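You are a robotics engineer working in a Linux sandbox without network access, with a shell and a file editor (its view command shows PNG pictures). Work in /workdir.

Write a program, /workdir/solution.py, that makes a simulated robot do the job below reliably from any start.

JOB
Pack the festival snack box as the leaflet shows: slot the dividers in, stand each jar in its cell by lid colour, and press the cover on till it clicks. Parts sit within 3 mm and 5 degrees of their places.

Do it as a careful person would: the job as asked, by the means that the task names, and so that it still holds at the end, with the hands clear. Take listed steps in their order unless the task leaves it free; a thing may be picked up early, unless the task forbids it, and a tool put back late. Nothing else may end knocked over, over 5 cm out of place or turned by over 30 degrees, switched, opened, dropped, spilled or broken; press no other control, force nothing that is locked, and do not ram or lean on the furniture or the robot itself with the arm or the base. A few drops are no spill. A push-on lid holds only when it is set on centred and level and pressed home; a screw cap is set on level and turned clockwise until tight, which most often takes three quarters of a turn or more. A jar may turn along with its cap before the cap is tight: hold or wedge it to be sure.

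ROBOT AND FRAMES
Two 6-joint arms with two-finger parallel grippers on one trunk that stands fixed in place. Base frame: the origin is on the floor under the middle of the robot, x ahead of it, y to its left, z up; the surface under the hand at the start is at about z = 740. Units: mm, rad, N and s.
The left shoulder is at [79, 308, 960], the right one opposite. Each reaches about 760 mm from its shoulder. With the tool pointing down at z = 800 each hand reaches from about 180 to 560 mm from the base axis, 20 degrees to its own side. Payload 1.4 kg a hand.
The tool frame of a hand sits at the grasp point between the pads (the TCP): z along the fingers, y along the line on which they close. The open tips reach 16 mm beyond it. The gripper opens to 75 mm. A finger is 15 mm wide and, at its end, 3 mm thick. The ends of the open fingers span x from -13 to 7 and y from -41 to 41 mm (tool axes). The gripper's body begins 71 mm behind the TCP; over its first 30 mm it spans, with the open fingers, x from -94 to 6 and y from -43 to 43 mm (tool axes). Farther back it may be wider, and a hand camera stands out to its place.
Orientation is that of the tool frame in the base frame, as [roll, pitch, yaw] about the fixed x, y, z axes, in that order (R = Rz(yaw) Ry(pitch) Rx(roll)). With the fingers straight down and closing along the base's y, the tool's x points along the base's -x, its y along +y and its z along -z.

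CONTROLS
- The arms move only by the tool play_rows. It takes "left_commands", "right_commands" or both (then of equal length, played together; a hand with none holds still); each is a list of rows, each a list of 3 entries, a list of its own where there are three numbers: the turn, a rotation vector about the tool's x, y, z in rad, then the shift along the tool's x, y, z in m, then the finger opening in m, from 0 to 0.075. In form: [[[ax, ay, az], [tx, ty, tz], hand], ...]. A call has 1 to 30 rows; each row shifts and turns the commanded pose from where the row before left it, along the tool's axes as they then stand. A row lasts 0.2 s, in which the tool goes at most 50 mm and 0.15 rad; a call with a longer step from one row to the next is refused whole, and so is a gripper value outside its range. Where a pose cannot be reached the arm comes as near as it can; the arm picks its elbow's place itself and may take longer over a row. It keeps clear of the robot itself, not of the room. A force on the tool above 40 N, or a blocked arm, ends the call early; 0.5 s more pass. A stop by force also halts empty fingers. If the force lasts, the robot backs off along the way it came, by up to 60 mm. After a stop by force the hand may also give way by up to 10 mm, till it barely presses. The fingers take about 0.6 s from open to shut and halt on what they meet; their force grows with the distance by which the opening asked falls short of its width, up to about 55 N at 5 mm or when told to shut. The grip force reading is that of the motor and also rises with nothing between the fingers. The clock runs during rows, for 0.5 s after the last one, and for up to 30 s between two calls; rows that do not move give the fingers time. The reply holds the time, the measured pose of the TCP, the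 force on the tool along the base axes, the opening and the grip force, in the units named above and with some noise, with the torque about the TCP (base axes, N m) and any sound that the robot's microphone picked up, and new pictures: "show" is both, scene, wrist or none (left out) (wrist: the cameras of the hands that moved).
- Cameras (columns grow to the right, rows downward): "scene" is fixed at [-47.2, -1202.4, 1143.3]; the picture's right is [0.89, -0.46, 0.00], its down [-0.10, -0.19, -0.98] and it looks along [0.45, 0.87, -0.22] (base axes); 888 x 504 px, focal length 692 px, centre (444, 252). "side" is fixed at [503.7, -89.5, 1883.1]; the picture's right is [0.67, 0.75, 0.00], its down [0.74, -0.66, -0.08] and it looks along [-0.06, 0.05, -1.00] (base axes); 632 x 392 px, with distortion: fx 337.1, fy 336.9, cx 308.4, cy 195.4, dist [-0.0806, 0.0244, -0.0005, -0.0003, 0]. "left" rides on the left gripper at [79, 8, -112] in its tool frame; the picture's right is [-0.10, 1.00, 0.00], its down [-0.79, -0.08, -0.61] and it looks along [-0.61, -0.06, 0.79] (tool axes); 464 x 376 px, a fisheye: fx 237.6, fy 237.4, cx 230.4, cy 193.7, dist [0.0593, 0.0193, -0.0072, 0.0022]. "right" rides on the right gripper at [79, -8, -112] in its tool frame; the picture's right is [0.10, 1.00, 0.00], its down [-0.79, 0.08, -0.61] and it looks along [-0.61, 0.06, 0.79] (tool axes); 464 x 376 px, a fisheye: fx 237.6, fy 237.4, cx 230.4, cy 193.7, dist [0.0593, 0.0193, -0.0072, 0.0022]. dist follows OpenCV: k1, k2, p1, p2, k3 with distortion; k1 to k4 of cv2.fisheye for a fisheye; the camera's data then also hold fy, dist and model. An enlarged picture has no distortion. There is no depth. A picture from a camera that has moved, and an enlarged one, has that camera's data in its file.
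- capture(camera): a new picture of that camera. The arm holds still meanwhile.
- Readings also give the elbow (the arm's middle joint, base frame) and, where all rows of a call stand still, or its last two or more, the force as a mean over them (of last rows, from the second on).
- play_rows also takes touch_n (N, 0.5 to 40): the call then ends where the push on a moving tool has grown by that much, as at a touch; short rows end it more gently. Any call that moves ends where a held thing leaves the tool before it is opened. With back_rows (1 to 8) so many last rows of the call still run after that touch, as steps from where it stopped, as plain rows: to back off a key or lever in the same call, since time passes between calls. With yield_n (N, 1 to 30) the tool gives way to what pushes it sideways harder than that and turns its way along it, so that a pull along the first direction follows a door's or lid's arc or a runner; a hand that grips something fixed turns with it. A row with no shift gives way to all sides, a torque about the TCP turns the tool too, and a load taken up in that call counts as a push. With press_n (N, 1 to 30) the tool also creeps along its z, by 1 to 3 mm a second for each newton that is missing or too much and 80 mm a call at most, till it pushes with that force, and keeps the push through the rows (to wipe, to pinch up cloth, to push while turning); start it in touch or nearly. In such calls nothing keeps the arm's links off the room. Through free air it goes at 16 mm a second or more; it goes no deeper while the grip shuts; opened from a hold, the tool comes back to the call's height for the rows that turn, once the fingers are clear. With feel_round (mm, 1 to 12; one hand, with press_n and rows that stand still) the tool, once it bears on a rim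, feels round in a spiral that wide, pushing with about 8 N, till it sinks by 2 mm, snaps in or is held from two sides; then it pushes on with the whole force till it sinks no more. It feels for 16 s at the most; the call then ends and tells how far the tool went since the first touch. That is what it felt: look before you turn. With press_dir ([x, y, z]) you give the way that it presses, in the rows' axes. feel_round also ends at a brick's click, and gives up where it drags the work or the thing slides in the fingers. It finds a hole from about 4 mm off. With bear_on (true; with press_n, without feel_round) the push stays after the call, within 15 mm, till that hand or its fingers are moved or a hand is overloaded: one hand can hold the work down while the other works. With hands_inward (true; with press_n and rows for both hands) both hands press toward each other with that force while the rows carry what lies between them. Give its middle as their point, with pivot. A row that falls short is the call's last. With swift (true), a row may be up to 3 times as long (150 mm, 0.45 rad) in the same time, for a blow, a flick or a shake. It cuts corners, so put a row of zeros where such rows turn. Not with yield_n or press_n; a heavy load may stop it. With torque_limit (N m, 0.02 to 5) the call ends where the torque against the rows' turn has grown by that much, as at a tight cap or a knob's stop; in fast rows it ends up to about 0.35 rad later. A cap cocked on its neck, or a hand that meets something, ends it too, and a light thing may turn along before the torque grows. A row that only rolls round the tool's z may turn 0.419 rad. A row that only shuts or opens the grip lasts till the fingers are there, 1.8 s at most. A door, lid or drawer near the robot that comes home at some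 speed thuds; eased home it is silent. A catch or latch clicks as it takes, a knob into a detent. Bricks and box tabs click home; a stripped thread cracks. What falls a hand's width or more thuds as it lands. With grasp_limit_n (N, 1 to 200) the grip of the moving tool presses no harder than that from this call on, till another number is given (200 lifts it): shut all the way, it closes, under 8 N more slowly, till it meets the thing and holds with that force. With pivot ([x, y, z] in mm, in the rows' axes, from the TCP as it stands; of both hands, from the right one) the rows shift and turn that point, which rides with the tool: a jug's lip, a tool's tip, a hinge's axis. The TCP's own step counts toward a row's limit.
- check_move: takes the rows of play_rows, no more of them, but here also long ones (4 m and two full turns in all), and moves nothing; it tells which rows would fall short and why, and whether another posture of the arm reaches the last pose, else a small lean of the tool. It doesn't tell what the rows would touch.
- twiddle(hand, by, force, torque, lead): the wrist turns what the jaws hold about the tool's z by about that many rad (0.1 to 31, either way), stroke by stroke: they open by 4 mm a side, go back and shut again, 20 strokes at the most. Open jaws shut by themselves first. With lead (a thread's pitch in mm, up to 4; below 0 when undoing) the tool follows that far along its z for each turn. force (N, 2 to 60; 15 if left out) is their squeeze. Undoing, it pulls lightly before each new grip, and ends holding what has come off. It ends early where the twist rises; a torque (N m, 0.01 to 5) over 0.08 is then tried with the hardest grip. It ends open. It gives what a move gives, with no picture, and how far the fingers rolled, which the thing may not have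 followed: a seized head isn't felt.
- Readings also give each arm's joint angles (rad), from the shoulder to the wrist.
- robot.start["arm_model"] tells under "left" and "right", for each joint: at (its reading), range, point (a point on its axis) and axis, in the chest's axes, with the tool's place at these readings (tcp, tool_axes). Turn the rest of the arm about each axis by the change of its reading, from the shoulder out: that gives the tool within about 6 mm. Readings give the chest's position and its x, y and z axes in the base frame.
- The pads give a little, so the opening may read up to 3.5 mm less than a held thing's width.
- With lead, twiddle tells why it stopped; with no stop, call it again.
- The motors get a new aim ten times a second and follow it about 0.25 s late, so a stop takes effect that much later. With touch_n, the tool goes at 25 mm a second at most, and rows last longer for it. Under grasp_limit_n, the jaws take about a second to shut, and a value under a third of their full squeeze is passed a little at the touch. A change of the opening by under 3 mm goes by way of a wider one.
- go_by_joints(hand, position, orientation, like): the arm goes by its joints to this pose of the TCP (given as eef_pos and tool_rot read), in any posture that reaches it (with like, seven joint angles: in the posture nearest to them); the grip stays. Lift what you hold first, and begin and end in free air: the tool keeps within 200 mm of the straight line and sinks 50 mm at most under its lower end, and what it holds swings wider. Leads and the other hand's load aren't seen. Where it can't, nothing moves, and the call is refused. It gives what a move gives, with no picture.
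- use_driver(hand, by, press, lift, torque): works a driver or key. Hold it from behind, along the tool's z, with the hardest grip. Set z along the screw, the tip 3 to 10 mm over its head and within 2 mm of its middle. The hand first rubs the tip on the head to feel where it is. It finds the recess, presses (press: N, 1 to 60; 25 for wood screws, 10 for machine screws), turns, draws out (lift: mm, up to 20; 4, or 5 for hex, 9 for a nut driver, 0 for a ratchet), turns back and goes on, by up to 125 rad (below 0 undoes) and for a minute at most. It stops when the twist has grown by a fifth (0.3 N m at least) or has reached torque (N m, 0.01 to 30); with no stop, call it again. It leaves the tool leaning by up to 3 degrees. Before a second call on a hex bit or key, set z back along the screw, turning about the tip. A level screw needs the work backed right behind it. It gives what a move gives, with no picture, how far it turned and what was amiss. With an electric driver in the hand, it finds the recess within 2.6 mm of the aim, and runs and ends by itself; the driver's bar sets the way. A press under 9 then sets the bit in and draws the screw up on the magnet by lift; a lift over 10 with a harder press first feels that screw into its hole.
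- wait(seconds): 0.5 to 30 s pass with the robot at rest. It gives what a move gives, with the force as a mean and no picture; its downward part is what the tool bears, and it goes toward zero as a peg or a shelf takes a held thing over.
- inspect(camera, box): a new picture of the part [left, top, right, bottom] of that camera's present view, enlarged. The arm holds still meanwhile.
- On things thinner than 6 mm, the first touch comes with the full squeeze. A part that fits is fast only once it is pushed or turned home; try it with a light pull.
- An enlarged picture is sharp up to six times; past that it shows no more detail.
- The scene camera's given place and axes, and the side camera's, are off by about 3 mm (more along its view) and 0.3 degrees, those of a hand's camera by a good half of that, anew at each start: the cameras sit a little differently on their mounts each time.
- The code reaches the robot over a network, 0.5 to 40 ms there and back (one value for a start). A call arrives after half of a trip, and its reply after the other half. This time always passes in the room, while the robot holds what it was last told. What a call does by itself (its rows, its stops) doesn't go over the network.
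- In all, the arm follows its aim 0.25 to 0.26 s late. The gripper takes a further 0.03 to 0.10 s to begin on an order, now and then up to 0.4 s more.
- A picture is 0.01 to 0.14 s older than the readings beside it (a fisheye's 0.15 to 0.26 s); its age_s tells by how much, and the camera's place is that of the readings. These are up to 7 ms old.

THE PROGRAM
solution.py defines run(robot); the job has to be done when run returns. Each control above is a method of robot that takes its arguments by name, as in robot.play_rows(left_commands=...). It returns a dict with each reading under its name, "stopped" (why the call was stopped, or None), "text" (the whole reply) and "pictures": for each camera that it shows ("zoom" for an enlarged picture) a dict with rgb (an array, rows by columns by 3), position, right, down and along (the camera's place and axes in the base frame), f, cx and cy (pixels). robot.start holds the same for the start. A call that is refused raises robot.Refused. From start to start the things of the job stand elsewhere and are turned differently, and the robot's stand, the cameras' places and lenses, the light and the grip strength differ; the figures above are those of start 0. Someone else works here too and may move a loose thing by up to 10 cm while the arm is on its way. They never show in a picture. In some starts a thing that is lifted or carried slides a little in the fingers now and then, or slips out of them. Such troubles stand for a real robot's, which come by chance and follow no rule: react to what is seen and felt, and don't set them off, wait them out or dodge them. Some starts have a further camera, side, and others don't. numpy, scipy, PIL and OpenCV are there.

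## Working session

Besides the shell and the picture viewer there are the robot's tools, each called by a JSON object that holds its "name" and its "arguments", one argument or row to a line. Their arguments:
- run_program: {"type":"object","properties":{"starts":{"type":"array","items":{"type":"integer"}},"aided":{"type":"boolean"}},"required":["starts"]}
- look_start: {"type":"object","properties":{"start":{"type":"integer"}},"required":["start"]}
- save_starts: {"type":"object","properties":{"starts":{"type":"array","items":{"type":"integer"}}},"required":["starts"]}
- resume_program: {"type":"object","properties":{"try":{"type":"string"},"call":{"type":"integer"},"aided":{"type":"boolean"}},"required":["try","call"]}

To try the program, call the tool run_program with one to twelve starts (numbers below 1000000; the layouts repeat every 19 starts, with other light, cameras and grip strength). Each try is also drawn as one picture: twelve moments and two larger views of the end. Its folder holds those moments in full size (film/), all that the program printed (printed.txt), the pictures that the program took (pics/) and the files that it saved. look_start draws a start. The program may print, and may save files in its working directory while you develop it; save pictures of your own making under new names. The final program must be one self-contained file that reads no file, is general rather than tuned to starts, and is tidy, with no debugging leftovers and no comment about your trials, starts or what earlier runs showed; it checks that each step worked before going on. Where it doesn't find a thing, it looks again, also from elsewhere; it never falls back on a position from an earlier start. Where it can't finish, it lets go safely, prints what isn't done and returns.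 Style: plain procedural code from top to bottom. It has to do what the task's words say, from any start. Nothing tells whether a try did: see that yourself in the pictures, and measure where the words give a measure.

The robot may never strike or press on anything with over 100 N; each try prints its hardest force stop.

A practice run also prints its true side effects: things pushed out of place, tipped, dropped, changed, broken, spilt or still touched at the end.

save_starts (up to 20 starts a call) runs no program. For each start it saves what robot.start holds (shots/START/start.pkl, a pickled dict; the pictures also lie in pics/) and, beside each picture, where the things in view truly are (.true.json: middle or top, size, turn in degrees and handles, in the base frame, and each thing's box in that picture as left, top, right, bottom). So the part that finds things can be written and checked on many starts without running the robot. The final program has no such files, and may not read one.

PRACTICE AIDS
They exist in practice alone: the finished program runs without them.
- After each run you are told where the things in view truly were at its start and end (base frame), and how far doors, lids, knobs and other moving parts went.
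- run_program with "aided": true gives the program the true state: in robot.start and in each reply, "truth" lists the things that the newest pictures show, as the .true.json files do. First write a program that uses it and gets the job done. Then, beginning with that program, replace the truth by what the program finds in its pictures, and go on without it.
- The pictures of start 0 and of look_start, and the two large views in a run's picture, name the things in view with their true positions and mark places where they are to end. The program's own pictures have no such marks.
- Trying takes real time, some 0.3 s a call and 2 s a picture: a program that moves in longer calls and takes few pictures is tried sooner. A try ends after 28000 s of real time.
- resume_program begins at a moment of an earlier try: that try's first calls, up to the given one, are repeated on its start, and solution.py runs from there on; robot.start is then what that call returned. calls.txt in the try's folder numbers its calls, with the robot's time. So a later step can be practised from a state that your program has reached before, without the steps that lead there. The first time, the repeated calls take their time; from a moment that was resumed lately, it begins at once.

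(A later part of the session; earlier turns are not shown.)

```bash
cd /workdir && cat src/p5_motion.py src/p7_plan.py
```

```text
# ---------------------------------------------------------------- moving

SAG = np.radians([0, -0.25, -0.05, -0.17, 0, 0])
DRAG = 0.88                   # share of the band by which a moving joint trails
STIFFNESS = np.array([80, 80, 80, 10, 10, 10]) * 1000.0
CRUISE = BOARD + 145


class Slipped(Exception):
    """The part has left the fingers."""


def joints_for(w, hand, T, rough=False):
    """The joint readings at which the tool truly is at T."""
    true = inverse(hand, shift(*SHOULDER[hand]) @ inv(w['value'][hand + ' shoulder']) @ T)
    errors = w['value'][hand + ' joints']
    return true - (errors[:6] if rough else joint_terms(hand, true - errors[:6], np.zeros(6)) @ errors)


def note_reply(w, hand, reply):
    arm = w['arm'][hand]
    q = read_joints(reply, hand)
    note_joints(w, hand, q, inverse(hand, arm['command']) - SAG - q)
    arm.update(width=reply[hand + '_width'], force=np.array(reply[hand + '_force']))
    w['clicks'] += 'click' in reply['text']


def reset_commands(w):
    """After a stop the commanded poses are not known; this sets them to where the tools are."""
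    for hand, arm in w['arm'].items():
        arm['command'] = forward(hand, arm['q'])
        try:
            note_reply(w, hand, w['robot'].go_by_joints(
                hand=hand, position=arm['command'][:3, 3].tolist(),
                orientation=Rotation.from_matrix(arm['command'][:3, :3]).as_euler('xyz').tolist()))
        except w['robot'].Refused:
            pass


def play(w, hand, aims):
    """Commands these joint angles in turn, and lets the arm come to rest. False if the robot stopped short."""
    arm, steps, done = w['arm'][hand], [], True
    for aim in aims:
        goal = forward(hand, aim + SAG + arm['weight'] * jacobian(hand, aim, PAD)[2] / STIFFNESS)
        way = untwist(inv(arm['command']) @ goal)
        for left in range(int(max(length(way[:3]) / 48, length(way[3:]) / 0.145)) + 1, 0, -1):
            steps.append((untwist(inv(arm['command']) @ goal) / left / [1000, 1000, 1000, 1, 1, 1]).round(4))
            arm['command'] = arm['command'] @ frame(rot(steps[-1][3:]), steps[-1][:3] * 1000)
    rows = [[step[3:].tolist(), step[:3].tolist(), arm['gap'] / 1000] for step in steps + [np.zeros(6)] * 3]
    while rows and done:
        reply = w['robot'].play_rows(**{hand + '_commands': rows[:30]})
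        note_reply(w, hand, reply)
        rows, done = rows[30:], not reply['stopped'] and 'out of reach' not in reply['text']
    if not done:
        reset_commands(w)
    if arm['holds'] and arm['width'] < 0.3 * GRIP_WIDTH[w['kind'][arm['holds']]]:
        forget(w, arm['holds'])
        arm.update(holds=None, weight=0.0)
        raise Slipped
    return done


def set_gap(w, hand, gap):
    w['arm'][hand]['gap'] = gap
    play(w, hand, [])


def leg(w, hand, start, goal, speed, straight=True):
    """Joint angles, one set a row, that ease the tool from start to goal. speed: mm a row at the most."""
    way = untwist(inv(start) @ goal)
    share = np.linspace(0, 1, int(1.5 * max(length(way[:3]) / speed, length(way[3:]) / 0.13)) + 4)[1:, None]
    share = share ** 2 * (3 - 2 * share)
    if straight:
        return [joints_for(w, hand, start @ twist(way * s)) for s in share]
    return list(joints_for(w, hand, start) * (1 - share) + joints_for(w, hand, goal) * share)


def follow(w, hand, path, wiggle=0.0):
    """Takes the joints along a path, each led by what its friction takes. A wiggle of the wrist helps a part to slide in."""
    arm, aims = w['arm'][hand], []
    lead = arm['lead'] - arm['weight'] * jacobian(hand, arm['q'], PAD)[2] / STIFFNESS
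    sense = np.clip(lead / band(hand, arm['q']) / DRAG, -1, 1)
    wiggle = np.broadcast_to(wiggle, len(path))
    for row, (last, q) in enumerate(itertools.pairwise([joints_for(w, hand, pose(w, hand))] + path)):
        sense = np.clip(sense + (q - last) / 0.0015, -1, 1)
        if wiggle[row]:
            sense[3:] = np.minimum(wiggle[row], [9, 9, 1.4]) * (-1) ** ((row + np.arange(3)) // 2) * (row < len(path) - 1)
        aims.append(q + sense * DRAG * (band(hand, q) - w['value'][hand + ' joints'][18:24]))
    return play(w, hand, aims)


def move(w, hand, goal, speed=15.0, wiggle=0.0):
    return follow(w, hand, leg(w, hand, pose(w, hand), goal, speed), wiggle)


def misfit(T, goal, points):
    """How far the points lie from where they would be at the goal: sideways, and in height."""
    miss = apply(T, points) - apply(goal, points)
    return length(miss[:, :2], 1).max(), np.abs(miss[:, 2]).max()


def settle(w, hand, goal, points, within):
    """Brings these points of the tool to the goal. A fading to and fro of the command frees the wrist from its friction."""
    bias = np.zeros(6)
    for _ in range(5):
        here = pose(w, hand)
        sideways, height = misfit(here, goal, points)
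        if sideways < within and height < 3.5:
            return True
        if sideways > 6 or height > 3.5:
            move(w, hand, goal, 3)
            continue
        q = joints_for(w, hand, here)
        J = np.vstack([jacobian(hand, q, point)[:3] * [[1], [1], [0.2]] for point in points]) / np.sqrt(len(points))
        J = np.vstack([J, 20 * jacobian(hand, q)[3:]])
        miss = J @ (joints_for(w, hand, goal) - q)
        free = np.array([1, 0, 0, 1, 1, 1])
        for least in ([2, 0, 0, 0, 0, 0], 0.3, 0):
            step = np.linalg.lstsq(J * free, miss, rcond=1e-6)[0]
            free = free * (np.abs(step) * length(J, 0) >= least)
        swings = np.r_[np.repeat(np.linspace(1.4, 0.7, 6) * (-1) ** np.arange(6), 2), 0]
        play(w, hand, [q + step + (swing * band(hand, q) - bias) * free for swing in swings])
        bias += 0.4 * (joints_for(w, hand, pose(w, hand)) - q - step) * free
    return False


def hand_points(w, hand, gap):
    """Points on the fingers, the gripper's body and the camera, in the tool's frame."""
    points = [corners((-94, -44, 6), (-58, -20, 20, 58), (-71, -110)),
              w['arm'][hand]['lens'][:3, 3] + corners((-16, 0, 16), (-16, 16), (-16, 0, 16))]
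    for z in (16, 8, 0, -10, -20, -32, -45, -60):
        back, thick = -2 - 0.75 * (16 - z), 3.5 + 0.35 * (16 - z)
        points += [corners((back, (back + 7) / 2, 7), (s * gap / 2, s * (gap / 2 + thick)), (z,)) for s in (-1, 1)]
    return np.vstack(points)


def obstacles(w, without=None):
    """The planes that bound each thing standing about, and the board."""
    return [np.array([[0, 0, 1, -BOARD]])] + [
        piece['planes'] @ inv(w['value'][name]) for name, kind in w['kind'].items()
        if name != without and w['parent'][name] is None for piece in BULK[kind]]


def clearance(points, things):
    planes = np.vstack(things)
    firsts = np.cumsum([0] + [len(thing) for thing in things[:-1]])
    return np.maximum.reduceat(points @ planes[:, :3].T + planes[:, 3], firsts, axis=1).min()


def raised(T, height):
    return shift(z=max(height - T[2, 3], 0)) @ T


def rest_pose(hand):
    return frame(tool_axes(0.9 * SIDE[hand]), SHOULDER[hand] + [130, 200 * SIDE[hand], 20])


def travel(w, hand, goal):
    """Takes the hand to the goal over the top of everything."""
    for _ in range(3):
        here = pose(w, hand)
        if length((here - goal)[:2, 3]) < 10 and length(untwist(inv(here) @ goal)[3:]) < 0.1:
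            return move(w, hand, goal, 25)
        start, end = raised(here, CRUISE), raised(goal, CRUISE)
        path = leg(w, hand, here, start, 35) if here[2, 3] < CRUISE - 5 else []
        path += leg(w, hand, start, end, 42, straight=False)
        path += leg(w, hand, end, goal, 25) if goal[2, 3] < CRUISE else []
        if follow(w, hand, path):
            return True
    return False


def park(w, hand):
    if length((pose(w, hand) - rest_pose(hand))[:3, 3]) > 40:
        travel(w, hand, rest_pose(hand))


def strain(w, hand, T):
    """How awkward a pose is for the arm; infinite out of reach."""
    q = joints_for(w, hand, T, rough=True)
    if np.any(q < JOINT_RANGE[0]) or np.any(q > JOINT_RANGE[1]):
        return np.inf
    return (max(-0.6 - q[2], 0) / 0.3) ** 2 + q[4] ** 2 + 0.1 * q[5] ** 2


def view_pose(w, hand, point, distance, turn, tilt, things):
    """The steepest pose from which the hand's camera sees the point past the fingers, or None."""
    heading = np.arctan2(*(point - SHOULDER[hand])[1::-1]) + turn
    for tilt in np.arange(tilt, 0.95, 0.05):
        R = tool_axes(heading, tilt)
        T = frame(R, point - R @ (w['arm'][hand]['lens'][:3, 3] + distance * np.array([-0.31, 0, 0.95])))
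        T = raised(T, BOARD + 110)
        if strain(w, hand, T) < 1.5 and clearance(apply(T, hand_points(w, hand, 75)), things) > 25:
            return T
    return None


def view(w, hand, point, distance, turn=0.0, tilt=0.0):
    """Goes and looks at a point. Gives the picture, or None if the hand has no view of it."""
    goal = view_pose(w, hand, np.array(point), distance, turn, tilt, obstacles(w))
    if goal is None:
        return None
    park(w, OTHER[hand])
    w['arm'][hand]['gap'] = 75.0
    travel(w, hand, goal)
    return look(w, hand)


def watch(w, hand, point):
    """Brings the other hand's camera to where it sees this hand's work from the side. False if there is no such place."""
    helper, held = OTHER[hand], w['arm'][hand]['holds']
    busy = [(hand, piece) for piece in hand_shape(75)] + ([(held, BLOCK[w['kind'][held]])] if held else [])
    things = obstacles(w) + [piece['planes'] @ inv(pose(w, name)) - [0, 0, 0, 45] for name, piece in busy]
    for distance in (380, 430, 480, 540):
        goal = view_pose(w, helper, point, distance, 0, 0.65, things)
        if goal is not None:
            w['arm'][helper]['gap'] = 75.0
            if length((pose(w, helper) - goal)[:3, 3]) > 20:
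                travel(w, helper, goal)
            return True
    return False


# ---------------------------------------------------------------- choosing a grasp

GRIP_HEIGHT = dict(long=20.5, short=20.5, cover=58.0, **dict.fromkeys(COLOURS, 44.5))
GRIP_WIDTH = dict(long=3.0, short=3.0, cover=30.0, **dict.fromkeys(COLOURS, 44.0))
OPEN_GAP = dict(long=20.0, short=20.0, cover=55.0, **dict.fromkeys(COLOURS, 53.0))
WEIGHT = dict(long=0.2, short=0.15, cover=1.9, **dict.fromkeys(COLOURS, 0.45))


def grip_frame(kind, heading, tilt, along=0.0):
    """The tool's pose in the frame of the part that it holds."""
    R = tool_axes(heading, tilt)
    return frame(R, [along, 0, GRIP_HEIGHT[kind]] - R @ PAD)


def pose_cost(w, hand, T, points, things):
    cost = strain(w, hand, T)
    if cost == np.inf:
        return cost
    room = clearance(apply(T, points), things)
    return max(cost, strain(w, hand, shift(z=38) @ T)) + (max(7 - room, 0) / 3) ** 2 if room > -1 else np.inf


def plan_transfer(w, name, source, goal):
    """The easiest way to take a part from source to goal: its cost, the hand, and the tool's pose at each end."""
    kind, things = w['kind'][name], obstacles(w, name)
    headings = np.arange(24) * np.pi / 12
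    turns = [shift(yaw=turn) for turn in (headings if kind in COLOURS else (0, np.pi))]
    if kind in COLOURS:
        grips = itertools.product([0], np.arange(0, 0.95, 0.1), [0], [0])
    elif kind == 'cover':
        grips = itertools.product(headings[:12], np.arange(0, 0.75, 0.1), [0], [0])
    else:
        alongs = (-20, -42, -74, 20) if kind == 'long' else (0, -52)
        grips = itertools.product([0], np.arange(0, 0.75, 0.1), alongs, sorted(np.arange(-5, 6) * 0.03, key=abs))
    points = {hand: hand_points(w, hand, OPEN_GAP[kind]) for hand in HANDS}
    best = dict(cost=np.inf)
    for hand, (heading, tilt, along, lean) in itertools.product(HANDS, grips):
        plan = dict(cost=2 * tilt ** 2 + (along / 60) ** 2 + (along > 0) + 50 * abs(lean), name=name, hand=hand, lean=abs(lean))
        grip = grip_frame(kind, heading, tilt, along)
        for end, T in (('put', goal), ('take', source)):
            if plan['cost'] < best['cost']:
                poses = [T @ turn @ frame(rot([lean * (end == 'put'), 0, 0]), 0) @ grip for turn in turns]
                costs = [pose_cost(w, hand, tool, points[hand], things) for tool in poses]
                plan.update({'cost': plan['cost'] + min(costs), end: poses[np.argmin(costs)]})
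        if plan['cost'] < best['cost']:
            best = plan
    return best


def plan_relay(w, name, goal):
    """A free spot among the parts at which one hand can leave a jar for the other, and the way there."""
    box = pose(w, 'box')
    area = ConvexHull(np.vstack([apply(T, FEET[kind])[:, :2] for kind, T in w['layout']])).equations
    racks = [BLOCK[kind]['planes'] @ inv(T) for kind, T in w['layout'] if kind in HALF_LENGTH]
    things = obstacles(w, name)[1:] + racks + [BLOCK['box']['planes'] @ inv(box)]
    spots = [box @ shift(x, y) for x in range(-200, 100, 20) for y in range(-400, 400, 20)]
    spots = [T for T in spots if np.max(area @ [*T[:2, 3], 1]) < -JAR[0] and clearance(T[None, :3, 3], things) > 2 * JAR[0]]
    for T in sorted(spots, key=lambda T: max(length(T[:3, 3] - SHOULDER[hand]) for hand in HANDS))[:15]:
        plan = plan_transfer(w, name, pose(w, name), T)
        if plan['cost'] + plan_transfer(w, name, T, goal)['cost'] < np.inf:
            return inv(box) @ T, plan
    return None, dict(cost=np.inf)
```

```bash
cd /workdir && cat src/p6_find.py
```

```text
# ---------------------------------------------------------------- finding the parts

GRID = 2.0
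GRID_X, GRID_Y = np.arange(150, 870, GRID), np.arange(-700, 800, GRID)
# Seen from above, each kind is a patch: its height, its half sizes, and the step in which its turn is tried.
PATCH = dict(box=(15, 84, 113, 0.1), cover=(2, 92, 122, 0.035), long=(28, 115, 1.5, 0.025), short=(16, 86, 5, 0.06),
             **{colour: (49, 21, 21, np.pi) for colour in COLOURS})

# What it takes to believe in a part: the uncertainty of its patch, the share and count of marks on edges, the distance.
PROOF = dict(box=([15, 15, 0, 0, 0, 0.08], 0.5, 150, 800), cover=([4, 4, 0, 0, 0, 0.03], 0.55, 150, 480),
             long=([2, 2, 0, 0, 0, 0.02], 0.55, 65, 450), short=([6, 4, 0, 0, 0, 0.04], 0.65, 60, 450),
             **dict.fromkeys(COLOURS, ([3, 3, 0, 0, 0, 0], 0.8, 24, 450)))


def evidence(pic, kind):
    """How much each pixel looks like a part of this kind."""
    rgb = cv2.GaussianBlur(pic['rgb'], (0, 0), 0.8)
    tints = tint(rgb)
    if kind in ('long', 'cover'):
        level = np.log(rgb.min(2) + 8) if kind == 'long' else np.ascontiguousarray(tints[..., 1])
        ridge = np.tanh(cv2.morphologyEx(level, cv2.MORPH_TOPHAT, np.ones((11, 11))) / 0.2)
        return ridge * likeness(tints, PAINT_NUMBER['bright' if kind == 'long' else 'gold'])
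    paint = PAINT_NUMBER[dict(box='gold', short='orange').get(kind, kind)]
    return likeness(tints, paint) * np.clip(tints @ USUAL[paint] / (USUAL[paint] @ USUAL[paint]) / 0.6, 0, 1)


def stencil(kind, yaw):
    """Weights that reward evidence on the kind's patch and punish it just around."""
    _, half_x, half_y, _ = PATCH[kind]
    size = int(np.hypot(half_x, half_y) / GRID) + 6
    x, y = np.mgrid[-size:size + 1, -size:size + 1] * GRID
    beyond = np.maximum(np.abs(x * np.cos(yaw) + y * np.sin(yaw)) - half_x, np.abs(y * np.cos(yaw) - x * np.sin(yaw)) - half_y)
    if kind in COLOURS:
        beyond = np.hypot(x, y) - half_x
    if kind == 'cover':
        beyond = np.abs(beyond) - 2.5
    on, around = beyond < 0.5, (beyond > 4) & (beyond < 10)
    return (on / on.sum() - 0.8 * around / around.sum()).astype(np.float32)


def candidates(w, pic, kind):
    """Poses at which a part of this kind may stand, the likeliest first."""
    height, half_x, half_y, step = PATCH[kind]
    ground = np.stack(np.meshgrid(GRID_X, GRID_Y, [BOARD + height], indexing='ij'), -1)[:, :, 0]
    uv = project(pic, apply(inv(pose(w, pic['camera']) @ pic['turn']), ground))
    chart = sample(evidence(pic, kind).astype(np.float32), uv) * in_picture(pic, uv)
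    best, best_yaw = np.full(chart.shape, -1.0), np.zeros(chart.shape)
    for yaw in np.arange(-np.pi / 2, np.pi / 2, step):
        match = cv2.filter2D(chart, -1, stencil(kind, yaw), borderType=cv2.BORDER_CONSTANT)
        best_yaw[match > best] = yaw
        best = np.maximum(best, match)
    found = []
    while best.max() > 0.2 and len(found) < 8:
        at = np.unravel_index(best.argmax(), best.shape)
        found.append(shift(*ground[at][:2], BOARD, best_yaw[at]))
        near = np.abs(apply(inv(found[-1]), ground))
        best[(near[..., 0] < 1.5 * half_x) & (near[..., 1] < half_y + 12)] = -1
    return found


def by_notches(w, pic, T):
    """Shifts a long divider along itself onto the three notches in its top edge. None if they are not there."""
    x, y = np.arange(-100, 101), np.arange(-2.5, 3, 0.5)
    strip = np.stack(np.meshgrid(x, y, [DIVIDER_HEIGHT]), -1)[:, :, 0]
    uv = project(pic, apply(inv(pose(w, pic['camera']) @ pic['turn']) @ T, strip))
    level = cv2.blur(np.log(sample(pic['rgb'], uv).min(2) + 8), (3, 3))
    depth = (np.minimum(np.roll(level, 7, 1), np.roll(level, -7, 1)) - level).max(0)
    weakest = np.min([np.roll(depth, k * int(PITCH)) for k in (-1, 0, 1)], 0) * (np.abs(x) < 25)
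    return T @ shift(x[weakest.argmax()]) if weakest.max() > 0.08 and in_picture(pic, uv).all() else None


def overlaps(w, kind, T):
    """Whether a part at T would stand in a known one."""
    core = apply(T, np.vstack([FEET[kind] * share + [0, 0, 10] for share in (0, 0.2, 0.4, 0.6)]))
    return any(clearance(core, [BLOCK[other]['planes'] @ inv(pose(w, name))]) < 5 for name, other in w['kind'].items())


def missing(w, kind=None):
    return [name for name in w['wanted'] if name not in w['kind'] and kind in (None, w['wanted'][name])]


def discover(w, pic):
    """Looks in a picture for the parts whose places are not known."""
    for kind in dict.fromkeys(w['wanted'][name] for name in missing(w)):
        sigma, share, count, farthest = PROOF[kind]
        for T in candidates(w, pic, kind):
            T = by_notches(w, pic, T) if kind == 'long' else T
            if (T is None or not missing(w, kind) or overlaps(w, kind, T)
                    or length((T - pose(w, pic['camera']))[:3, 3]) > farthest):
                continue
            name = missing(w, kind)[0]
            set_state(w, name, T, sigma)
            w['kind'][name], w['doubts'][name] = kind, 0
            if not measure(w, pic, name, share, count):
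                del w['kind'][name]


def nearer_hand(point):
    return min(HANDS, key=lambda hand: length(point - SHOULDER[hand]))


def search(w, points, kind=None, distance=330.0):
    """Looks at these points, and then again from other sides, until no part of this kind is missing."""
    for (turn, tilt), point in itertools.product(((0, 0), (0.6, 0.2), (-0.6, 0.1)), points):
        if missing(w, kind):
            view(w, nearer_hand(point), point, distance, turn, tilt)
    return not missing(w, kind)


def find_box(w):
    """Finds the box and calibrates both arms on it. From then on its place counts as exact, and all else is told from it."""
    w['wanted'] = {'box': 'box'}
    if not search(w, [np.array([x, y, BOARD]) for x in (520, 380, 640) for y in (80, -120, 280, -320)], distance=450):
        return False
    for hand in HANDS:
        for distance, turn, tilt in ((330, 0, 0.1), (230, 0.7 * SIDE[hand], 0), (230, -0.6 * SIDE[hand], 0)):
            view(w, hand, pose(w, 'box')[:3, 3], distance, turn, tilt)
    H = locate(w, 'box')[1]
    correct(w, H, np.linalg.cholesky(H @ w['P'] @ H.T + 1e-10 * np.eye(6)), np.zeros(6), 1e6 * np.eye(6))
    return True


def find_parts(w, kind=None):
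    """Looks for the missing parts: where they were lost from sight, and then all round the box."""
    lost_at = [w['lost_at'][name] for name in missing(w, kind) if name in w['lost_at']]
    around = [(-90, -230), (-90, -370), (70, -350), (70, -210), (-160, 1), (-140, 270), (0, 270), (0, 0), (-60, 430), (0, -500)]
    return search(w, lost_at, kind) or search(w, [apply(pose(w, 'box'), [x, y, 0]) for x, y in around], kind)


# ---------------------------------------------------------------- reading the leaflet

def panel_outlines(w, pic):
    """The corners of each dark four-sided patch behind the box: top left, top right, bottom right, bottom left."""
    camera = inv(pose(w, 'box')) @ pose(w, pic['camera']) @ pic['turn']
    whiteness = cv2.GaussianBlur(pic['rgb'].min(2), (0, 0), 0.8)
    for level in np.geomspace(45, 200, 12):
        mask = cv2.morphologyEx((whiteness < level).astype(np.uint8), cv2.MORPH_OPEN, np.ones((3, 3)))
        for contour in cv2.findContours(mask, cv2.RETR_LIST, cv2.CHAIN_APPROX_SIMPLE)[0]:
            hull = cv2.convexHull(contour)
            quad = cv2.approxPolyDP(hull, 0.025 * cv2.arcLength(hull, True), True)[:, 0].astype(np.float32)
            if len(quad) == 4 and cv2.contourArea(contour) > max(1200, 0.85 * cv2.contourArea(hull)):
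                rays = np.c_[(quad - pic['centre']) / pic['f'], np.ones(4)] @ camera[:3, :3].T
                if np.all(rays[:, 0] > 0.05):
                    left, up = (rays[:, 1:] / rays[:, :1]).T
                    by_height = np.argsort(-up)
                    yield quad[sorted(by_height[:2], key=lambda i: -left[i]) + sorted(by_height[2:], key=lambda i: left[i])]


def read_panel(pic, quad):
    """The lid colours in the leaflet's view from above, far row first and from the left. None for any other patch."""
    frame_corners = np.float32([(1, 1), (1, -1), (-1, -1), (-1, 1)]) * np.float32(BOX[:2])
    warp = cv2.getPerspectiveTransform(frame_corners, quad)
    crossings = corners((PITCH / 2, -PITCH / 2), (PITCH, 0, -PITCH), (0,))[:, :2]
    patch = corners((-1, 0, 1), (-1, 0, 1), (0,))[:, :2]
    spots = np.vstack([CELLS[:, None] + 8 * patch, crossings[:, None] + 4 * patch, 1.15 * frame_corners[:, None] + patch])
    tints = tint(sample(cv2.GaussianBlur(pic['rgb'], (0, 0), 0.8), cv2.perspectiveTransform(spots, warp)))
    hues = USUAL[[PAINT_NUMBER[colour] for colour in COLOURS]]
    votes = np.argmax((tints[:-4] - np.median(tints[-4:], (0, 1))) @ hues.T / length(hues, 1), 2)
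    lids, between = votes[:len(CELLS)], votes[len(CELLS):]
    if np.all(lids == lids[:, :1]) and np.mean(between == COLOURS.index('yellow')) > 0.9 and len(set(lids[:, 0])) > 2:
        return [COLOURS[vote] for vote in lids[:, 0]]
    return None


def read_leaflet(w):
    """Looks along the leaflet behind the box until its view from above can be read."""
    for y, tilt, hand in itertools.product((0, 150, -150, 300), (0.45, 0.7), HANDS[::-1]):
        pic = view(w, hand, apply(pose(w, 'box'), [BOX[0] + 60, y, 40]), 300, 0.4 * SIDE[hand], tilt)
        for quad in panel_outlines(w, pic) if pic else ():
            colours = read_panel(pic, quad)
            if colours:
                return colours
    return None
```

```bash
cd /workdir && cat src/p8_steps.py; cat my/dev.py; cat my/ed.py
```

```text
# ---------------------------------------------------------------- taking and putting

def attach(w, name, hand):
    """From now on the part rides with the tool; the pads have centred it and set it straight between them."""
    T, H = relate(w, hand, name)
    kind = w['kind'][name]
    held = apply(inv(T), PAD) * [kind in HALF_LENGTH, 0, 1]
    across = T[1, :3] * [kind not in HALF_LENGTH, 1, 0]
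    R = rot(np.cross(T[:3, :3] @ across / length(across), [0, 1, 0])) @ T[:3, :3]
    T = frame(R, apply(T, held) * [1, 0, 1] - R @ held)
    A = adjoint(inv(T) @ shift(*PAD))
    turn = 0.012 if kind in HALF_LENGTH else 0.02
    set_state(w, name, T, [0.7, 0.3, 0.7, turn, turn, turn], hand, A @ np.diag([1, 0, 1, 0, 1, 0]) @ np.linalg.inv(A) @ H)
    w['arm'][hand].update(holds=name, weight=WEIGHT[kind])


def take(w, name, hand, tool):
    """Picks a part up. False if it is not where the grasp was planned for, or is not in the fingers."""
    kind, arm = w['kind'][name], w['arm'][hand]
    known = {other: pose(w, other) for other in w['kind']}
    grip = inv(known[name]) @ tool
    park(w, OTHER[hand])
    arm['gap'] = 75.0
    travel(w, hand, shift(z=55) @ tool)
    arm['gap'] = OPEN_GAP[kind]
    if name not in look(w, hand)['seen'] or name not in w['kind']:
        return False
    if any(other not in w['kind'] or length((pose(w, other) - T)[:3, 3]) > 12 for other, T in known.items()):
        return False
    move(w, hand, pose(w, name) @ grip)
    settle(w, hand, pose(w, name) @ grip, PAD + corners((-20, 20), (0,), (0,)), 2.0)
    if name in look(w, hand)['seen'] and length((pose(w, name) - known[name])[:3, 3]) < 12:
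        settle(w, hand, pose(w, name) @ grip, PAD + corners((-20, 20), (0,), (0,)), 2.0)
        set_gap(w, hand, 0.0)
        if max(GRIP_WIDTH[kind] - 5, 0.9) < arm['width'] < GRIP_WIDTH[kind] + 3:
            attach(w, name, hand)
            return True
        set_gap(w, hand, OPEN_GAP[kind])
    move(w, hand, shift(z=55) @ pose(w, hand))
    return False


def let_go(w, hand, place, sigma):
    """Opens the fingers and rises; the part is then expected at this place."""
    arm = w['arm'][hand]
    name = arm['holds']
    arm.update(holds=None, weight=0.0)
    set_state(w, name, pose(w, 'box') @ place, sigma)
    set_gap(w, hand, OPEN_GAP[w['kind'][name]])
    move(w, hand, shift(z=55) @ pose(w, hand))


def turned_for(w, hand, place, tool):
    """The place for the held part, turned by the part's symmetry so that the tool gets the planned heading."""
    name = w['arm'][hand]['holds']
    turn = yaw_of(inv(pose(w, 'box') @ place) @ tool @ w['value'][name])
    return place @ shift(yaw=turn if w['kind'][name] in COLOURS else np.pi * np.round(turn / np.pi))


def tool_for(w, hand, place, height=0.0):
    return shift(z=height) @ pose(w, 'box') @ place @ inv(w['value'][w['arm'][hand]['holds']])


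def look_with_both(w, hand, name, watched):
    """Whether the hand's own camera or that of the watching hand finds the part."""
    seen = look(w, hand)['seen']
    if watched and name in w['kind']:
        seen |= look(w, OTHER[hand], pose(w, name)[:3, 3], 85)['seen']
    return name in seen and name in w['kind']


def line_up(w, hand, place, height, within, watched=False):
    """Holds the part at this height above its place, until the pictures show it there."""
    name = w['arm'][hand]['holds']
    feet = FEET[w['kind'][name]]
    for _ in range(4):
        look_with_both(w, hand, name, watched)
        sideways, up = misfit(place_of(w, name), shift(z=height) @ place, feet)
        if sideways < within + 0.4 and up < 4:
            return True
        settle(w, hand, tool_for(w, hand, place, height), apply(w['value'][name], feet), within)
    return False


def push(w, hand, forces):
    """Bears straight down through the pads, a row for each force. Each joint is led by its share."""
    q = w['arm'][hand]['q']
    return play(w, hand, [q - force * jacobian(hand, q, PAD)[2] / STIFFNESS for force in forces])


def off_by(w, name, place):
    """How far a part is from its place: a jar by its middle, other parts by their worst corner."""
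    T = inv(place) @ place_of(w, name)
    if w['kind'][name] in COLOURS:
        return length(T[:3, 3])
    return max(misfit(T, shift(yaw=np.pi * np.round(yaw_of(T) / np.pi)), FEET[w['kind'][name]]))


def ease_in(w, hand, goal):
    """Lowers the held part lightly onto its opening; a fading wiggle then finds the way in."""
    path = leg(w, hand, pose(w, hand), goal, 5)
    follow(w, hand, path + path[-1:] * 16, np.r_[np.zeros(len(path)), np.linspace(5, 1.5, 16)])


def put_jar(w, name, hand, place, plan):
    travel(w, hand, tool_for(w, hand, place, 45))
    line_up(w, hand, place, 45, 4.0)
    move(w, hand, tool_for(w, hand, place, 3.5), 8)
    line_up(w, hand, place, 3.5, 0.9)
    let_go(w, hand, shift(*place_of(w, name)[:2, 3], place[2, 3]), [2, 2, 0, 0, 0, 0])
    return look_with_both(w, hand, name, False) and off_by(w, name, place) < 2.0


def put_divider(w, name, hand, place, plan):
    lean = np.copysign(plan['lean'], (plan['put'] @ w['value'][name])[2, 1])
    held = place @ frame(rot([lean, 0, 0]), 0)
    feet = FEET[w['kind'][name]]
    travel(w, hand, tool_for(w, hand, held, 44))
    watched = watch(w, hand, apply(pose(w, 'box') @ place, [0, 0, 30]))
    for _ in range(6):
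        loosen(w, name, 0.6 * np.array(SLIDE))
        line_up(w, hand, held, 42, 1.2, watched)
        ease_in(w, hand, tool_for(w, hand, held, 18))
        if misfit(place_of(w, name), held, feet)[1] < 24:
            break
        move(w, hand, tool_for(w, hand, held, 42), 8)
    else:
        return False
    if not lean:
        move(w, hand, tool_for(w, hand, place, -2), 5, wiggle=1.5)
        push(w, hand, [2, 4, 6, 6, 3, 0])
    let_go(w, hand, place, [0.4, 0.3, 3 if lean else 1, 0.01, 0.01, 0.002])
    return look_with_both(w, hand, name, watched) and off_by(w, name, place) < 2.0


def put_cover(w, name, hand, place, plan):
    """Hooks the cover over one corner of the box, draws it against the walls, lays it level and presses it home."""
    corner = np.array([-1, -SIDE[hand], 0])
    slope = corner * 3.0 / COVER
    tipped = shift(z=BOX[2]) @ frame(rot([-slope[1], slope[0], 0]), 0) @ shift(yaw=yaw_of(place))
    travel(w, hand, tool_for(w, hand, tipped, 40))
    watched = watch(w, hand, apply(pose(w, 'box'), [0, 0, 40]))
    loosen(w, name, [2, 0, 2, 0.02, 0.03, 0.02])
    line_up(w, hand, tipped, 40, 3.0, watched)
    for _ in range(4):
        line_up(w, hand, shift(*2 * corner) @ tipped, 12, 1.2, watched)
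        move(w, hand, tool_for(w, hand, shift(*2 * corner) @ tipped, -2), 3)
        look_with_both(w, hand, name, watched)  # DEV
        move(w, hand, tool_for(w, hand, shift(*-5 * corner) @ tipped, -4), 1.5, wiggle=2.0)
        look_with_both(w, hand, name, watched)  # DEV
        ease_in(w, hand, tool_for(w, hand, shift(*-2 * corner) @ place, -3))
        look_with_both(w, hand, name, watched)
        if off_by(w, name, place) < LEDGE - 2.5:
            break
        move(w, hand, tool_for(w, hand, tipped, 12), 8)
    else:
        return False
    clicks = w['clicks']
    for force in (8, 12, 16, 20, 25, 30):
        if w['clicks'] == clicks:
            push(w, hand, [force - 3, force, force])
    push(w, hand, [8, 4, 0])
    let_go(w, hand, place, [0.7, 0.7, 2, 0.01, 0.01, 0.005])
    return look_with_both(w, hand, name, watched) and off_by(w, name, place) < 2.5 and w['clicks'] > clicks


def pack(w, kind, place):
    """Brings a part of this kind to its place in the box, and tries again until the pictures show it there."""
    put = put_jar if kind in COLOURS else put_cover if kind == 'cover' else put_divider
    for _ in range(6):
        find_parts(w, kind)
        goal = pose(w, 'box') @ place
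        loose = [name for name in w['kind'] if w['kind'][name] == kind and name not in w['packed']]
        loose = [name for name in loose if np.all(np.abs(place_of(w, name)[:2, 3]) < BOX[:2])] or loose
        if not loose:
            return False
        target, plan = place, min((plan_transfer(w, name, pose(w, name), goal) for name in loose), key=lambda plan: plan['cost'])
        for name in loose:
            if plan['cost'] == np.inf and kind in COLOURS:
                target, plan = plan_relay(w, name, goal)
        if plan['cost'] == np.inf:
            return False
        name, hand = plan['name'], plan['hand']
        try:
            if not take(w, name, hand, plan['take']):
                if name in w['kind']:
                    loosen(w, name, [2, 2, 0, 0, 0, 0.01])
            elif put(w, name, hand, turned_for(w, hand, target, plan['put']), plan) and target is place:
                w['packed'][name] = place
                return True
            elif w['arm'][hand]['holds']:
                return False
        except Slipped:
            pass
    return False


def run(robot):
    w = new_world(robot)
    if not find_box(w):
        return
    colours = read_leaflet(w)
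    steps = [('long', shift(x, 0, FLOOR, np.pi / 2)) for x in (PITCH / 2, -PITCH / 2)]
    steps += [('short', shift(0, y, FLOOR)) for y in (-PITCH, 0, PITCH)]
    steps += [(colour, shift(*cell, FLOOR)) for colour, cell in zip(colours, CELLS)]
    steps += [('cover', shift(z=BOX[2] - LEDGE))]
    w['wanted'].update({f'{kind} {number}': kind for number, (kind, _) in enumerate(steps)})
    find_parts(w)
    w['layout'] = [(kind, pose(w, name)) for name, kind in w['kind'].items()]
    for kind, place in steps:
        if not pack(w, kind, place):
            print('failed', kind)
            if any(arm['holds'] for arm in w['arm'].values()):
                return
    for hand in HANDS:
        park(w, hand)


# ======== development only: tracing
import os,pickle,time,inspect as _insp,traceback
np.set_printoptions(precision=1,suppress=True,linewidth=250)
_T=dict(n=0,f=None,truth=None,t0=time.time(),reply={},clock=0)
def _tr(*a):
    if _T['f'] is None: _T['f']=open('trace.txt','w')
    print(_T['n'],*a,file=_T['f'],flush=True)
def _v(T): d=untwist(T);return f"{d[:3]}{np.degrees(d[3:])}"
class _Robot:
    def __init__(s,r): s.r=r;s.start=r.start;s.Refused=r.Refused
    def __getattr__(s,k):
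        def f(**kw):
            _T['n']+=1
            try: r=getattr(s.r,k)(**kw)
            except s.Refused as e: _tr('REFUSED',k,e);raise
            _T['reply']=r;_T['clock']=r.get('clock',_T['clock'])
            if r.get('stopped'): _tr('STOP',r['stopped'])
            for l in r['text'].splitlines():
                if any(x in l for x in('sound','click','thud','out of reach','crack')): _tr('NOTE',l)
            return r
        return f
def _wrap(name,after=None,before=None):
    f=globals()[name]
    def g(*a,**k):
        b=before(*a,**k) if before else None
        r=f(*a,**k)
        if after: after(r,b,*a,**k)
        return r
    globals()[name]=g
def _snap(w): return pickle.dumps({k:v for k,v in w.items() if k!='robot'})
def _after_look(pic,b,w,hand,*a,**k):
    r=_T['reply'];shot={k:v for k,v in r['pictures']['zoom'].items() if k!='rgb'}
    with open('snaps.pkl','ab') as f: pickle.dump(dict(n=_T['n'],w=b,hand=hand,shot=shot,truth=r.get('truth')),f)
    s=' '.join(f"{n.replace(' ','')}{'' if ok else '!'}:{f['share']:.2f}/{f['marks']}"+(f"/z{length(f['z']):.0f}" if length(f['z'])>3 else '') for n,ok,f,d in pic.get('fits',[]) if f['marks']>=10 and (not ok or length(f['z'])>3 or n in('box',_T.get('name'))))
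    n=_T.get('name')
    if n in w['kind']:
        T=pose(w,n);k=w['kind'][n];c=apply(place_of(w,n),[0,0,26 if k in COLOURS else 14])
        s+=f" | at {c} tilt{np.degrees(T[2,:2])}"
        if _T.get('goal') is not None and length((T-_T['goal'])[:2,3])<20: s+=f" off{(place_of(w,n)-_T['place'])[:3,3]}"
        tr=[t for t in r.get('truth') or [] if 'centre' in t]
        if tr:
            t=min(tr,key=lambda t:length(t['centre']-_T['origin']-c))['centre']-_T['origin']
            if length(t-c)<20 and k!='cover': s+=f" E{c-t}"
        if w['parent'][n]: s+=f" pad{apply(inv(w['value'][n]),PAD)}"
    _tr('look',hand[0],s)
_wrap('look',_after_look,lambda w,*a,**k:_snap(w))
def _after_follow(r,b,w,hand,path,*a,**k):
    T=pose(w,hand);goal=_T['leg'];_tr('move',hand[0],len(path),goal[:3,3].round(),'err',(T-goal)[:3,3],np.degrees(rotvec(T[:3,:3]@goal[:3,:3].T)),'F',w['arm'][hand]['force'].round(),'w',w['arm'][hand]['width'])
_wrap('follow',_after_follow)
_wrap('leg',lambda r,b,w,hand,start,goal,*a,**k:_T.update(leg=goal))
def _after_play(r,b,w,hand,aims):
    a=w['arm'][hand]
    with open('plays.pkl','ab') as f: pickle.dump(dict(n=_T['n'],hand=hand,q0=b,aims=np.array(aims),q=a['q'],lead=a['lead'],kind=w['kind'].get(a['holds']),weight=a['weight'],force=a['force'],ok=r,by=[f.function for f in _insp.stack(0)[2:9] if f.function!='g']),f)
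_wrap('play',_after_play,lambda w,hand,aims:w['arm'][hand]['q'])
_wrap('forget',lambda r,b,w,name:_tr('FORGET',name,w['lost_at'][name]))
_wrap('read_leaflet',lambda r,b,w:_tr('LEAFLET',r and ''.join(c[0] for c in r)))
_wrap('plan_relay',lambda r,b,*a:_tr('RELAY',r[0] is not None and r[0][:2,3],r[1]['cost']))
for _p in ('put_jar','put_divider','put_cover'): _wrap(_p,lambda r,b,w,name,hand,place,plan:_tr('PUT',name,r,'cost',round(plan['cost'],1),'lean',plan['lean'],'off',name in w['kind'] and (place_of(w,name)-place)[:3,3]))
_wrap('settle',lambda r,b,w,hand,goal,pts,within:_T['n']>b[0] and _tr('settle',hand[0],r,_T['n']-b[0],np.array(b[1]),np.array(misfit(pose(w,hand),goal,pts))),lambda w,hand,goal,pts,within:(_T['n'],misfit(pose(w,hand),goal,pts)))
_wrap('push',lambda r,b,w,hand,forces,*a,**k:_tr('push',max(forces),'d',(pose(w,hand)-b[1])[:3,3],'F',w['arm'][hand]['force']),lambda w,hand,*a,**k:(w['arm'][hand]['q'],pose(w,hand)))
_wrap('set_gap',lambda r,b,w,hand,gap:_tr('gap',gap,w['arm'][hand]['width'],_T['reply'].get(hand+'_grasp_force'),'moved',(pose(w,hand)-b)[:3,3]),lambda w,hand,gap:pose(w,hand))
_wrap('discover',lambda r,b,w,pic,*a:len(b[0])<len(w['wanted']) and _tr('discover',[(n,pose(w,n)[:2,3].round().tolist()) for n in w['kind'] if n not in b[0]],'rejected',[(n,round(float(f['share']),2),f['count']) for n,ok,f,d in pic.get('fits',[])[b[1]:] if not ok and f['share']>.45],round(time.time()-b[2],1)),lambda w,pic,*a:(set(w['kind']),len(pic.get('fits',[])),time.time()))
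def _before_take(w,name,hand,tool,*a):
    _T['name']=name;_tr('== TAKE',name,hand,tool[:3,3].round(),'tilt',round(np.degrees(np.arcsin(-tool[2,0]))),'heading',round(np.degrees(np.arctan2(-tool[0,1],tool[1,1]))),'t',_T['clock'])
_wrap('take',lambda r,*a:r is True or _tr('TAKE ->',r),_before_take)
def _before_pack(w,kind,place,*a): _T['goal']=pose(w,'box')@place;_T['place']=place;_T['w']=w;_tr('==== PACK',kind,place[:2,3],'box',pose(w,'box')[:2,3],round(np.degrees(yaw_of(pose(w,'box'))),2))
_wrap('pack',lambda r,*a:r or _tr('PACK FAILED'),_before_pack)
_run=run
def run(robot):
    pickle.dump(robot.start,open('start.pkl','wb'))
    tr=[t['centre'] for t in robot.start.get('truth') or [] if 'long' in str(t.get('name',t))]
    _T['origin']=np.array(min(tr))+[175,0,-14] if tr else np.zeros(3)
    try: _run(_Robot(robot))
    finally: _tr('END real',round(time.time()-_T['t0']),'cpu',round(time.process_time()))
import re,glob
def _file(a):
    fs=[f for f in sorted(glob.glob('/workdir/src/p*.py')) if a in open(f).read()];assert len(fs)==1,(a,fs);return fs[0]
def sub(a,b,p=None):
    p=p or _file(a);s=open(p).read();assert s.count(a)==1,(p,a,s.count(a));open(p,'w').write(s.replace(a,b))
def subf(name,new):
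    p=_file('def '+name+'(');s=open(p).read()
    m=re.compile(r'^def '+name+r'\(.*?\n(?=\n\n|\Z)',re.S|re.M).search(s);assert m,name
    open(p,'w').write(s[:m.start()]+new.lstrip('\n')+s[m.end():] if new else s[:m.start()]+s[m.end()+2:])
```

```bash
cd /workdir && ls runs | tail -8; ls runs/017_start12; grep -n "PACK cover" runs/017_start*/trace.txt; sed -n '/PACK cover/,$p' runs/017_start6/trace.txt | cut -c1-260 | head -90
```

```text
013_start3
014_start0
014_start2
015_start0
016_start12
016_start8
017_start12
017_start6
calls.txt
film
film.png
pics
plays.pkl
printed.txt
snaps.pkl
solution.py
start.pkl
trace.txt
runs/017_start6/trace.txt:759:665 ==== PACK cover [0. 0.] box [574.4  58. ] 0.95
665 ==== PACK cover [0. 0.] box [574.4  58. ] 0.95
666 move r 27 [ 190. -500.  980.] err [ 1.1 -1.1 -1. ] [0.  0.  0.1] F [ 2. -2.  2.] w 53.3
667 move l 16 [520. 335. 944.] err [ 5.1 -0.5 -1.4] [-0.2 -0.6  0.2] F [-5.  0. -1.] w 74.9
668 discover [] rejected [] 1.5
668 look l box:0.78/99 long1!:0.50/16 cover17!:0.42/449 cover17!:0.14/270 | at [-59.1 -87.   30. ] tilt[0. 0.] E[0.9 1.  0. ]
669 move l 9 [532. 297. 941.] err [ 0.9  1.  -3.2] [-0.1  0.1 -0. ] F [ 3. -0. -0.] w 74.9
670 discover [('cover 17', [583.0, 350.0])] rejected [] 1.6
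670 look l box:0.70/57 long1!:0.62/13 long0!:0.50/12 | at [-59.1 -87.   30. ] tilt[0. 0.] E[0.9 1.  0. ]
670 == TAKE cover 17 left [579. 351. 817.] tilt 29 heading -14 t 1543.9
671 move l 18 [579. 351. 872.] err [ 1.2  0.6 -0.8] [ 0.2  0.1 -0.1] F [0. 0. 2.] w 74.9
672 look l box:0.91/70 cover17:0.72/341 | at [ 13.3 291.7  14. ] tilt[0. 0.]
673 move l 8 [579. 351. 817.] err [0.6 1.  0.8] [-0.1 -0.1  0.2] F [0. 0. 2.] w 55.0
674 look l box:0.89/46 cover17:0.69/308 | at [ 13.2 291.7  14. ] tilt[0. 0.]
675 gap 0.0 28.8 60.0 moved [-0.3 -0.6 -0.4]
676 move l 22 [569.  57. 890.] err [ 0.3 -3.4  1.2] [-0.2  0.3 -0.2] F [ 1.  0. -1.] w 28.8
677 move r 22 [371. -74. 972.] err [ 1.6 -0.7  1.9] [ 0.1 -0.4 -0.1] F [2. 1. 2.] w 74.9
678 look l box!:0.34/152 cover17:0.79/272 short2!:0.25/57 green7!:0.55/38 long0!:0.36/33 | at [-1.1 -2.8 87. ] tilt[1.6 1.6] off[-0.7 -2.4 48. ] pad[ 1.3 -0.3 59.3]
679 look r box:0.64/197 cover17:0.51/474 short4!:0.42/19 long0!:0.47/15 | at [-1.2 -2.6 87.2] tilt[1.5 1.6] off[-0.8 -2.2 48.2] pad[ 1.3 -0.5 59.2]
680 FORGET short 2 [573.9 115.7 752. ]
680 discover [] rejected [] 1.1
680 look l box!:0.37/153 cover17:0.78/275 long1!:0.44/54 short2!:0.13/52 green7!:0.55/38 long0!:0.39/33 | at [-1.2 -2.6 87. ] tilt[1.5 1.6] off[-0.8 -2.2 48. ] pad[ 1.3 -0.5 59.3]
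681 discover [] rejected [] 1.0
681 look r box:0.63/193 cover17:0.51/476 short4!:0.42/19 long0!:0.47/15 | at [-1.2 -2.5 87. ] tilt[1.5 1.6] off[-0.9 -2.1 48. ] pad[ 1.4 -0.6 59.3]
682 move l 17 [568.  55. 863.] err [-0.1 -0.6 -4.2] [-0.1  0.2  0.2] F [ 5. -2. -2.] w 28.8
683 move l 5 [568.  55. 863.] err [-0.9 -0.5 -1.8] [-0.   0.5  0.2] F [-1.  1. -4.] w 28.8
684 settle l True 3 [ 2.3 29. ] [0.7 1.5]
685 discover [] rejected [] 0.9
685 look l box!:0.17/121 cover17:0.59/254 long1!:0.24/51 long0!:0.44/32 short2!:0.04/25 | at [-2.  -3.1 57.8] tilt[1.7 1.4] off[-1.5 -2.8 18.8] pad[ 1.2 -0.6 59.3]
686 discover [] rejected [] 0.9
686 look r box!:0.36/121 short4!:0.00/16 cover17:0.46/389 long1!:0.25/16 red13!:0.56/27 red8!:0.58/33 long0!:0.35/17 | at [-2.  -3.  57.9] tilt[1.7 1.4] off[-1.5 -2.7 18.9] pad[ 1.1 -0.6 59.2]
687 move l 9 [568.  55. 849.] err [ 0.2 -0.3  1.3] [-0.1 -0.1  0.1] F [-0.  0.  2.] w 28.8
688 discover [] rejected [] 0.9
688 look l box!:0.01/98 cover17!:0.28/144 cover17!:0.39/151 long1!:0.30/44 long0!:0.38/32 | at [-2.6 -2.7 45.9] tilt[1.8 1.3] off[-2.2 -2.4  6.9] pad[ 1.1 -0.6 59.2]
689 discover [] rejected [] 0.8
689 look r box!:0.41/117 short4!:0.24/17 long1!:0.29/17 cover17:0.51/312 red13!:0.58/31 red8!:0.44/27 long0!:0.35/17 | at [-1.5 -2.8 47.5] tilt[2.1 1.3] off[-1.  -2.5  8.5] pad[ 0.3 -0.6 57.6]
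690 move l 13 [574.  62. 845.] err [-3.2 -3.9  0.3] [-1.   0.8 -0.3] F [-4.  1. -1.] w 28.8
691 discover [] rejected [] 1.0
691 look l box!:0.03/67 cover17:0.47/142 short4!:0.73/11 short2!:0.26/65 | at [ 0.7  0.4 43.2] tilt[0.6 0.3] off[0.8 0.4 4.2] pad[ 0.2 -0.5 58.1]
692 discover [] rejected [] 0.9
692 look r box!:0.29/149 short4!:0.22/18 long1!:0.35/17 cover17:0.70/287 red10!:0.53/38 red8!:0.46/26 long0!:0.35/17 | at [ 0.7  0.5 43.3] tilt[0.5 0.3] off[0.8 0.6 4.3] pad[ 0.2 -0.7 58. ]
693 move l 21 [573.  60. 839.] err [-0.3 -0.8  7.4] [-0.8  0.2 -0.1] F [-4.  2.  1.] w 28.8
694 discover [] rejected [] 1.0
694 look l box!:0.08/90 cover17:0.49/131 short4!:0.73/11 short2!:0.27/59 | at [ 1.1  0.3 43.1] tilt[-0.3 -0.7] off[1.  0.2 4.1] pad[ 0.2 -0.6 58.1]
695 discover [] rejected [] 0.8
695 look r box!:0.30/127 short4!:0.11/18 long1!:0.31/16 cover17:0.75/263 red10!:0.50/38 red8!:0.46/26 long0!:0.35/17 | at [ 1.1  0.4 43.2] tilt[-0.3 -0.7] off[1.  0.2 4.2] pad[ 0.2 -0.7 58.1]
696 move l 6 [569.  57. 862.] err [-1.6  0.8 -6.3] [-0.3  0.7 -0. ] F [ 6. -3. -2.] w 28.8
697 discover [] rejected [] 1.0
697 look l box!:0.13/106 cover17:0.46/171 long1!:0.29/45 short2!:0.00/35 short2!:0.24/51 | at [-2.8 -0.2 52. ] tilt[1.1 1.2] off[-2.6  0.1 13. ] pad[ 0.2 -0.7 58.2]
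698 discover [] rejected [] 0.8
698 look r box!:0.36/118 short4!:0.18/17 cover17:0.59/322 long1!:0.35/17 red13!:0.59/32 red8!:0.52/27 long0!:0.35/17 | at [-2.8 -0.1 52. ] tilt[1.1 1.2] off[-2.6  0.2 13. ] pad[ 0.2 -0.7 58.2]
699 move l 6 [567.  55. 862.] err [ 0.4  1.2 -1.8] [-0.2  0.6  0.4] F [-1.  0. -4.] w 28.8
700 settle l True 2 [2.4 8.6] [0.8 3.2]
701 discover [] rejected [] 1.0
701 look l box!:0.19/133 cover17:0.57/238 long1!:0.24/49 long0!:0.44/34 short2!:0.17/47 | at [-1.6 -1.9 57.4] tilt[1.4 1.2] off[-1.2 -1.6 18.4] pad[ 0.3 -0.7 58.2]
702 discover [] rejected [] 0.7
702 look r box:0.49/113 short4!:0.06/16 cover17:0.50/364 long1!:0.35/17 red13!:0.46/28 red8!:0.58/33 long0!:0.35/17 | at [-1.6 -1.8 57.4] tilt[1.4 1.2] off[-1.3 -1.5 18.4] pad[ 0.3 -0.8 58.2]
703 move l 9 [567.  55. 848.] err [1.3 0.4 2.3] [-0.2 -0.1 -0.1] F [ 1. -1. -1.] w 28.8
704 discover [] rejected [] 0.7
704 look l box!:0.13/98 cover17!:0.35/147 cover17!:0.42/153 long1!:0.30/43 long0!:0.38/32 | at [-1.6 -2.  46.9] tilt[1.8 1.2] off[-1.2 -1.7  7.9] pad[ 0.3 -0.8 58.2]
705 discover [] rejected [] 0.8
705 look r box!:0.33/139 short4!:0.17/18 long1!:0.38/16 cover17:0.56/304 red8!:0.50/26 long0!:0.35/17 | at [-0.2 -2.1 47.1] tilt[2.1 1.2] off[ 0.3 -1.8  8.2] pad[-0.9 -0.6 58. ]
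706 move l 12 [573.  62. 846.] err [-2.2 -3.7  2. ] [-1.   0.5 -0.2] F [-3.  1. -1.] w 28.8
707 discover [] rejected [] 0.7
707 look l box!:0.13/108 cover17!:0.43/148/z3 cover17:0.46/151 short4!:0.54/13 | at [ 0.8  0.5 44.7] tilt[1.1 0.5] off[1.1 0.6 5.7] pad[ 0.3 -0.6 58.5]
708 discover [] rejected [] 0.9
708 look r box!:0.26/136 short4!:0.11/18 long1!:0.35/17 cover17:0.57/294 red10!:0.58/38 red8!:0.50/26 long0!:0.35/17 | at [ 0.9  0.7 45. ] tilt[0.8 0.5] off[1.1 0.8 6. ] pad[ 0.  -0.8 58.2]
709 move l 21 [573.  60. 839.] err [ 0.2 -1.   6.5] [-0.5  0.2 -0.1] F [-8.  2. -0.] w 28.8
710 discover [] rejected [] 0.9
710 look l box!:0.11/79 cover17:0.48/128 short4!:0.70/10 short2!:0.26/58 | at [ 1.6  0.2 42.7] tilt[-0.3 -0.5] off[1.5 0.1 3.7] pad[ 0.2 -0.7 58.2]
711 discover [] rejected [] 0.9
711 look r box!:0.29/135 short4!:0.18/17 long1!:0.35/17 red10!:0.46/39 cover17:0.79/250 red8!:0.46/24 long0!:0.35/17 | at [ 1.6  0.3 42.8] tilt[-0.3 -0.5] off[1.5 0.2 3.8] pad[ 0.2 -0.8 58.2]
712 push 8 d [-0.3  1.6 -0.5] F [-1.1 -1.   4.2]
713 push 12 d [-1.  -0.  -1.4] F [-0.5 -0.9  8. ]
714 push 16 d [-1.3  1.3 -1.5] F [-0.9 -1.1 13.3]
715 push 20 d [-1.3 -0.6 -2.1] F [-0.2 -1.3 16.8]
716 STOP stopped in row 6 (left hand): the arm was blocked; the commanded pose is now the measured one
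718 push 25 d [ 2.7 -2.7  4.2] F [-1.  -0.3  2.7]
719 STOP stopped in row 9 (left hand): the arm was blocked; the commanded pose is now the measured one
721 push 30 d [0.1 0.7 0. ] F [-0.3 -1.4  2.1]
722 push 8 d [-0.6 -1.4  0. ] F [-1.2 -0.2 -2.1]
723 gap 55.0 54.7 0.1 moved [ 1.7 -0.7  0.6]
724 move l 8 [573.  57. 900.] err [1.8 0.5 1.8] [-0.1 -0.4  0.1] F [-3.  2. -1.] w 54.7
725 discover [] rejected [] 1.0
725 look l box!:0.29/139 red11!:0.58/12 cover17:0.75/122 green7!:0.59/34 short2!:0.11/85 short2!:0.13/104 short2!:0.12/69 short2!:0.13/102 | at [ 0.1 -0.2 41. ] tilt[-0.1 -0.1] off[ 0.1 -0.2  2. ]
726 discover [] rejected [] 0.8
726 look r box!:0.43/132 short4!:0.32/19 long1!:0.35/17 red10!:0.58/38 cover17:0.64/343 red8!:0.46/26 long0!:0.35/17 | at [ 0.1  0.1 41.3] tilt[-0.2 -0.2] off[0.1 0.  2.3]
726 PUT cover 17 False cost 0.7 lean 0 off [0.1 0.  2.3]
726 == TAKE cover 17 left [571.  60. 844.] tilt 29 heading -29 t 1662.3
727 move r 22 [ 190. -500.  980.] err [-1.3  1.2  0.3] [-0.1 -0.1  0. ] F [-0.  2. -1.] w 74.9
728 move l 6 [571.  60. 899.] err [-0.3 -1.   1.3] [ 0.1 -0.2 -0. ] F [-5.  1. -2.] w 74.6
```

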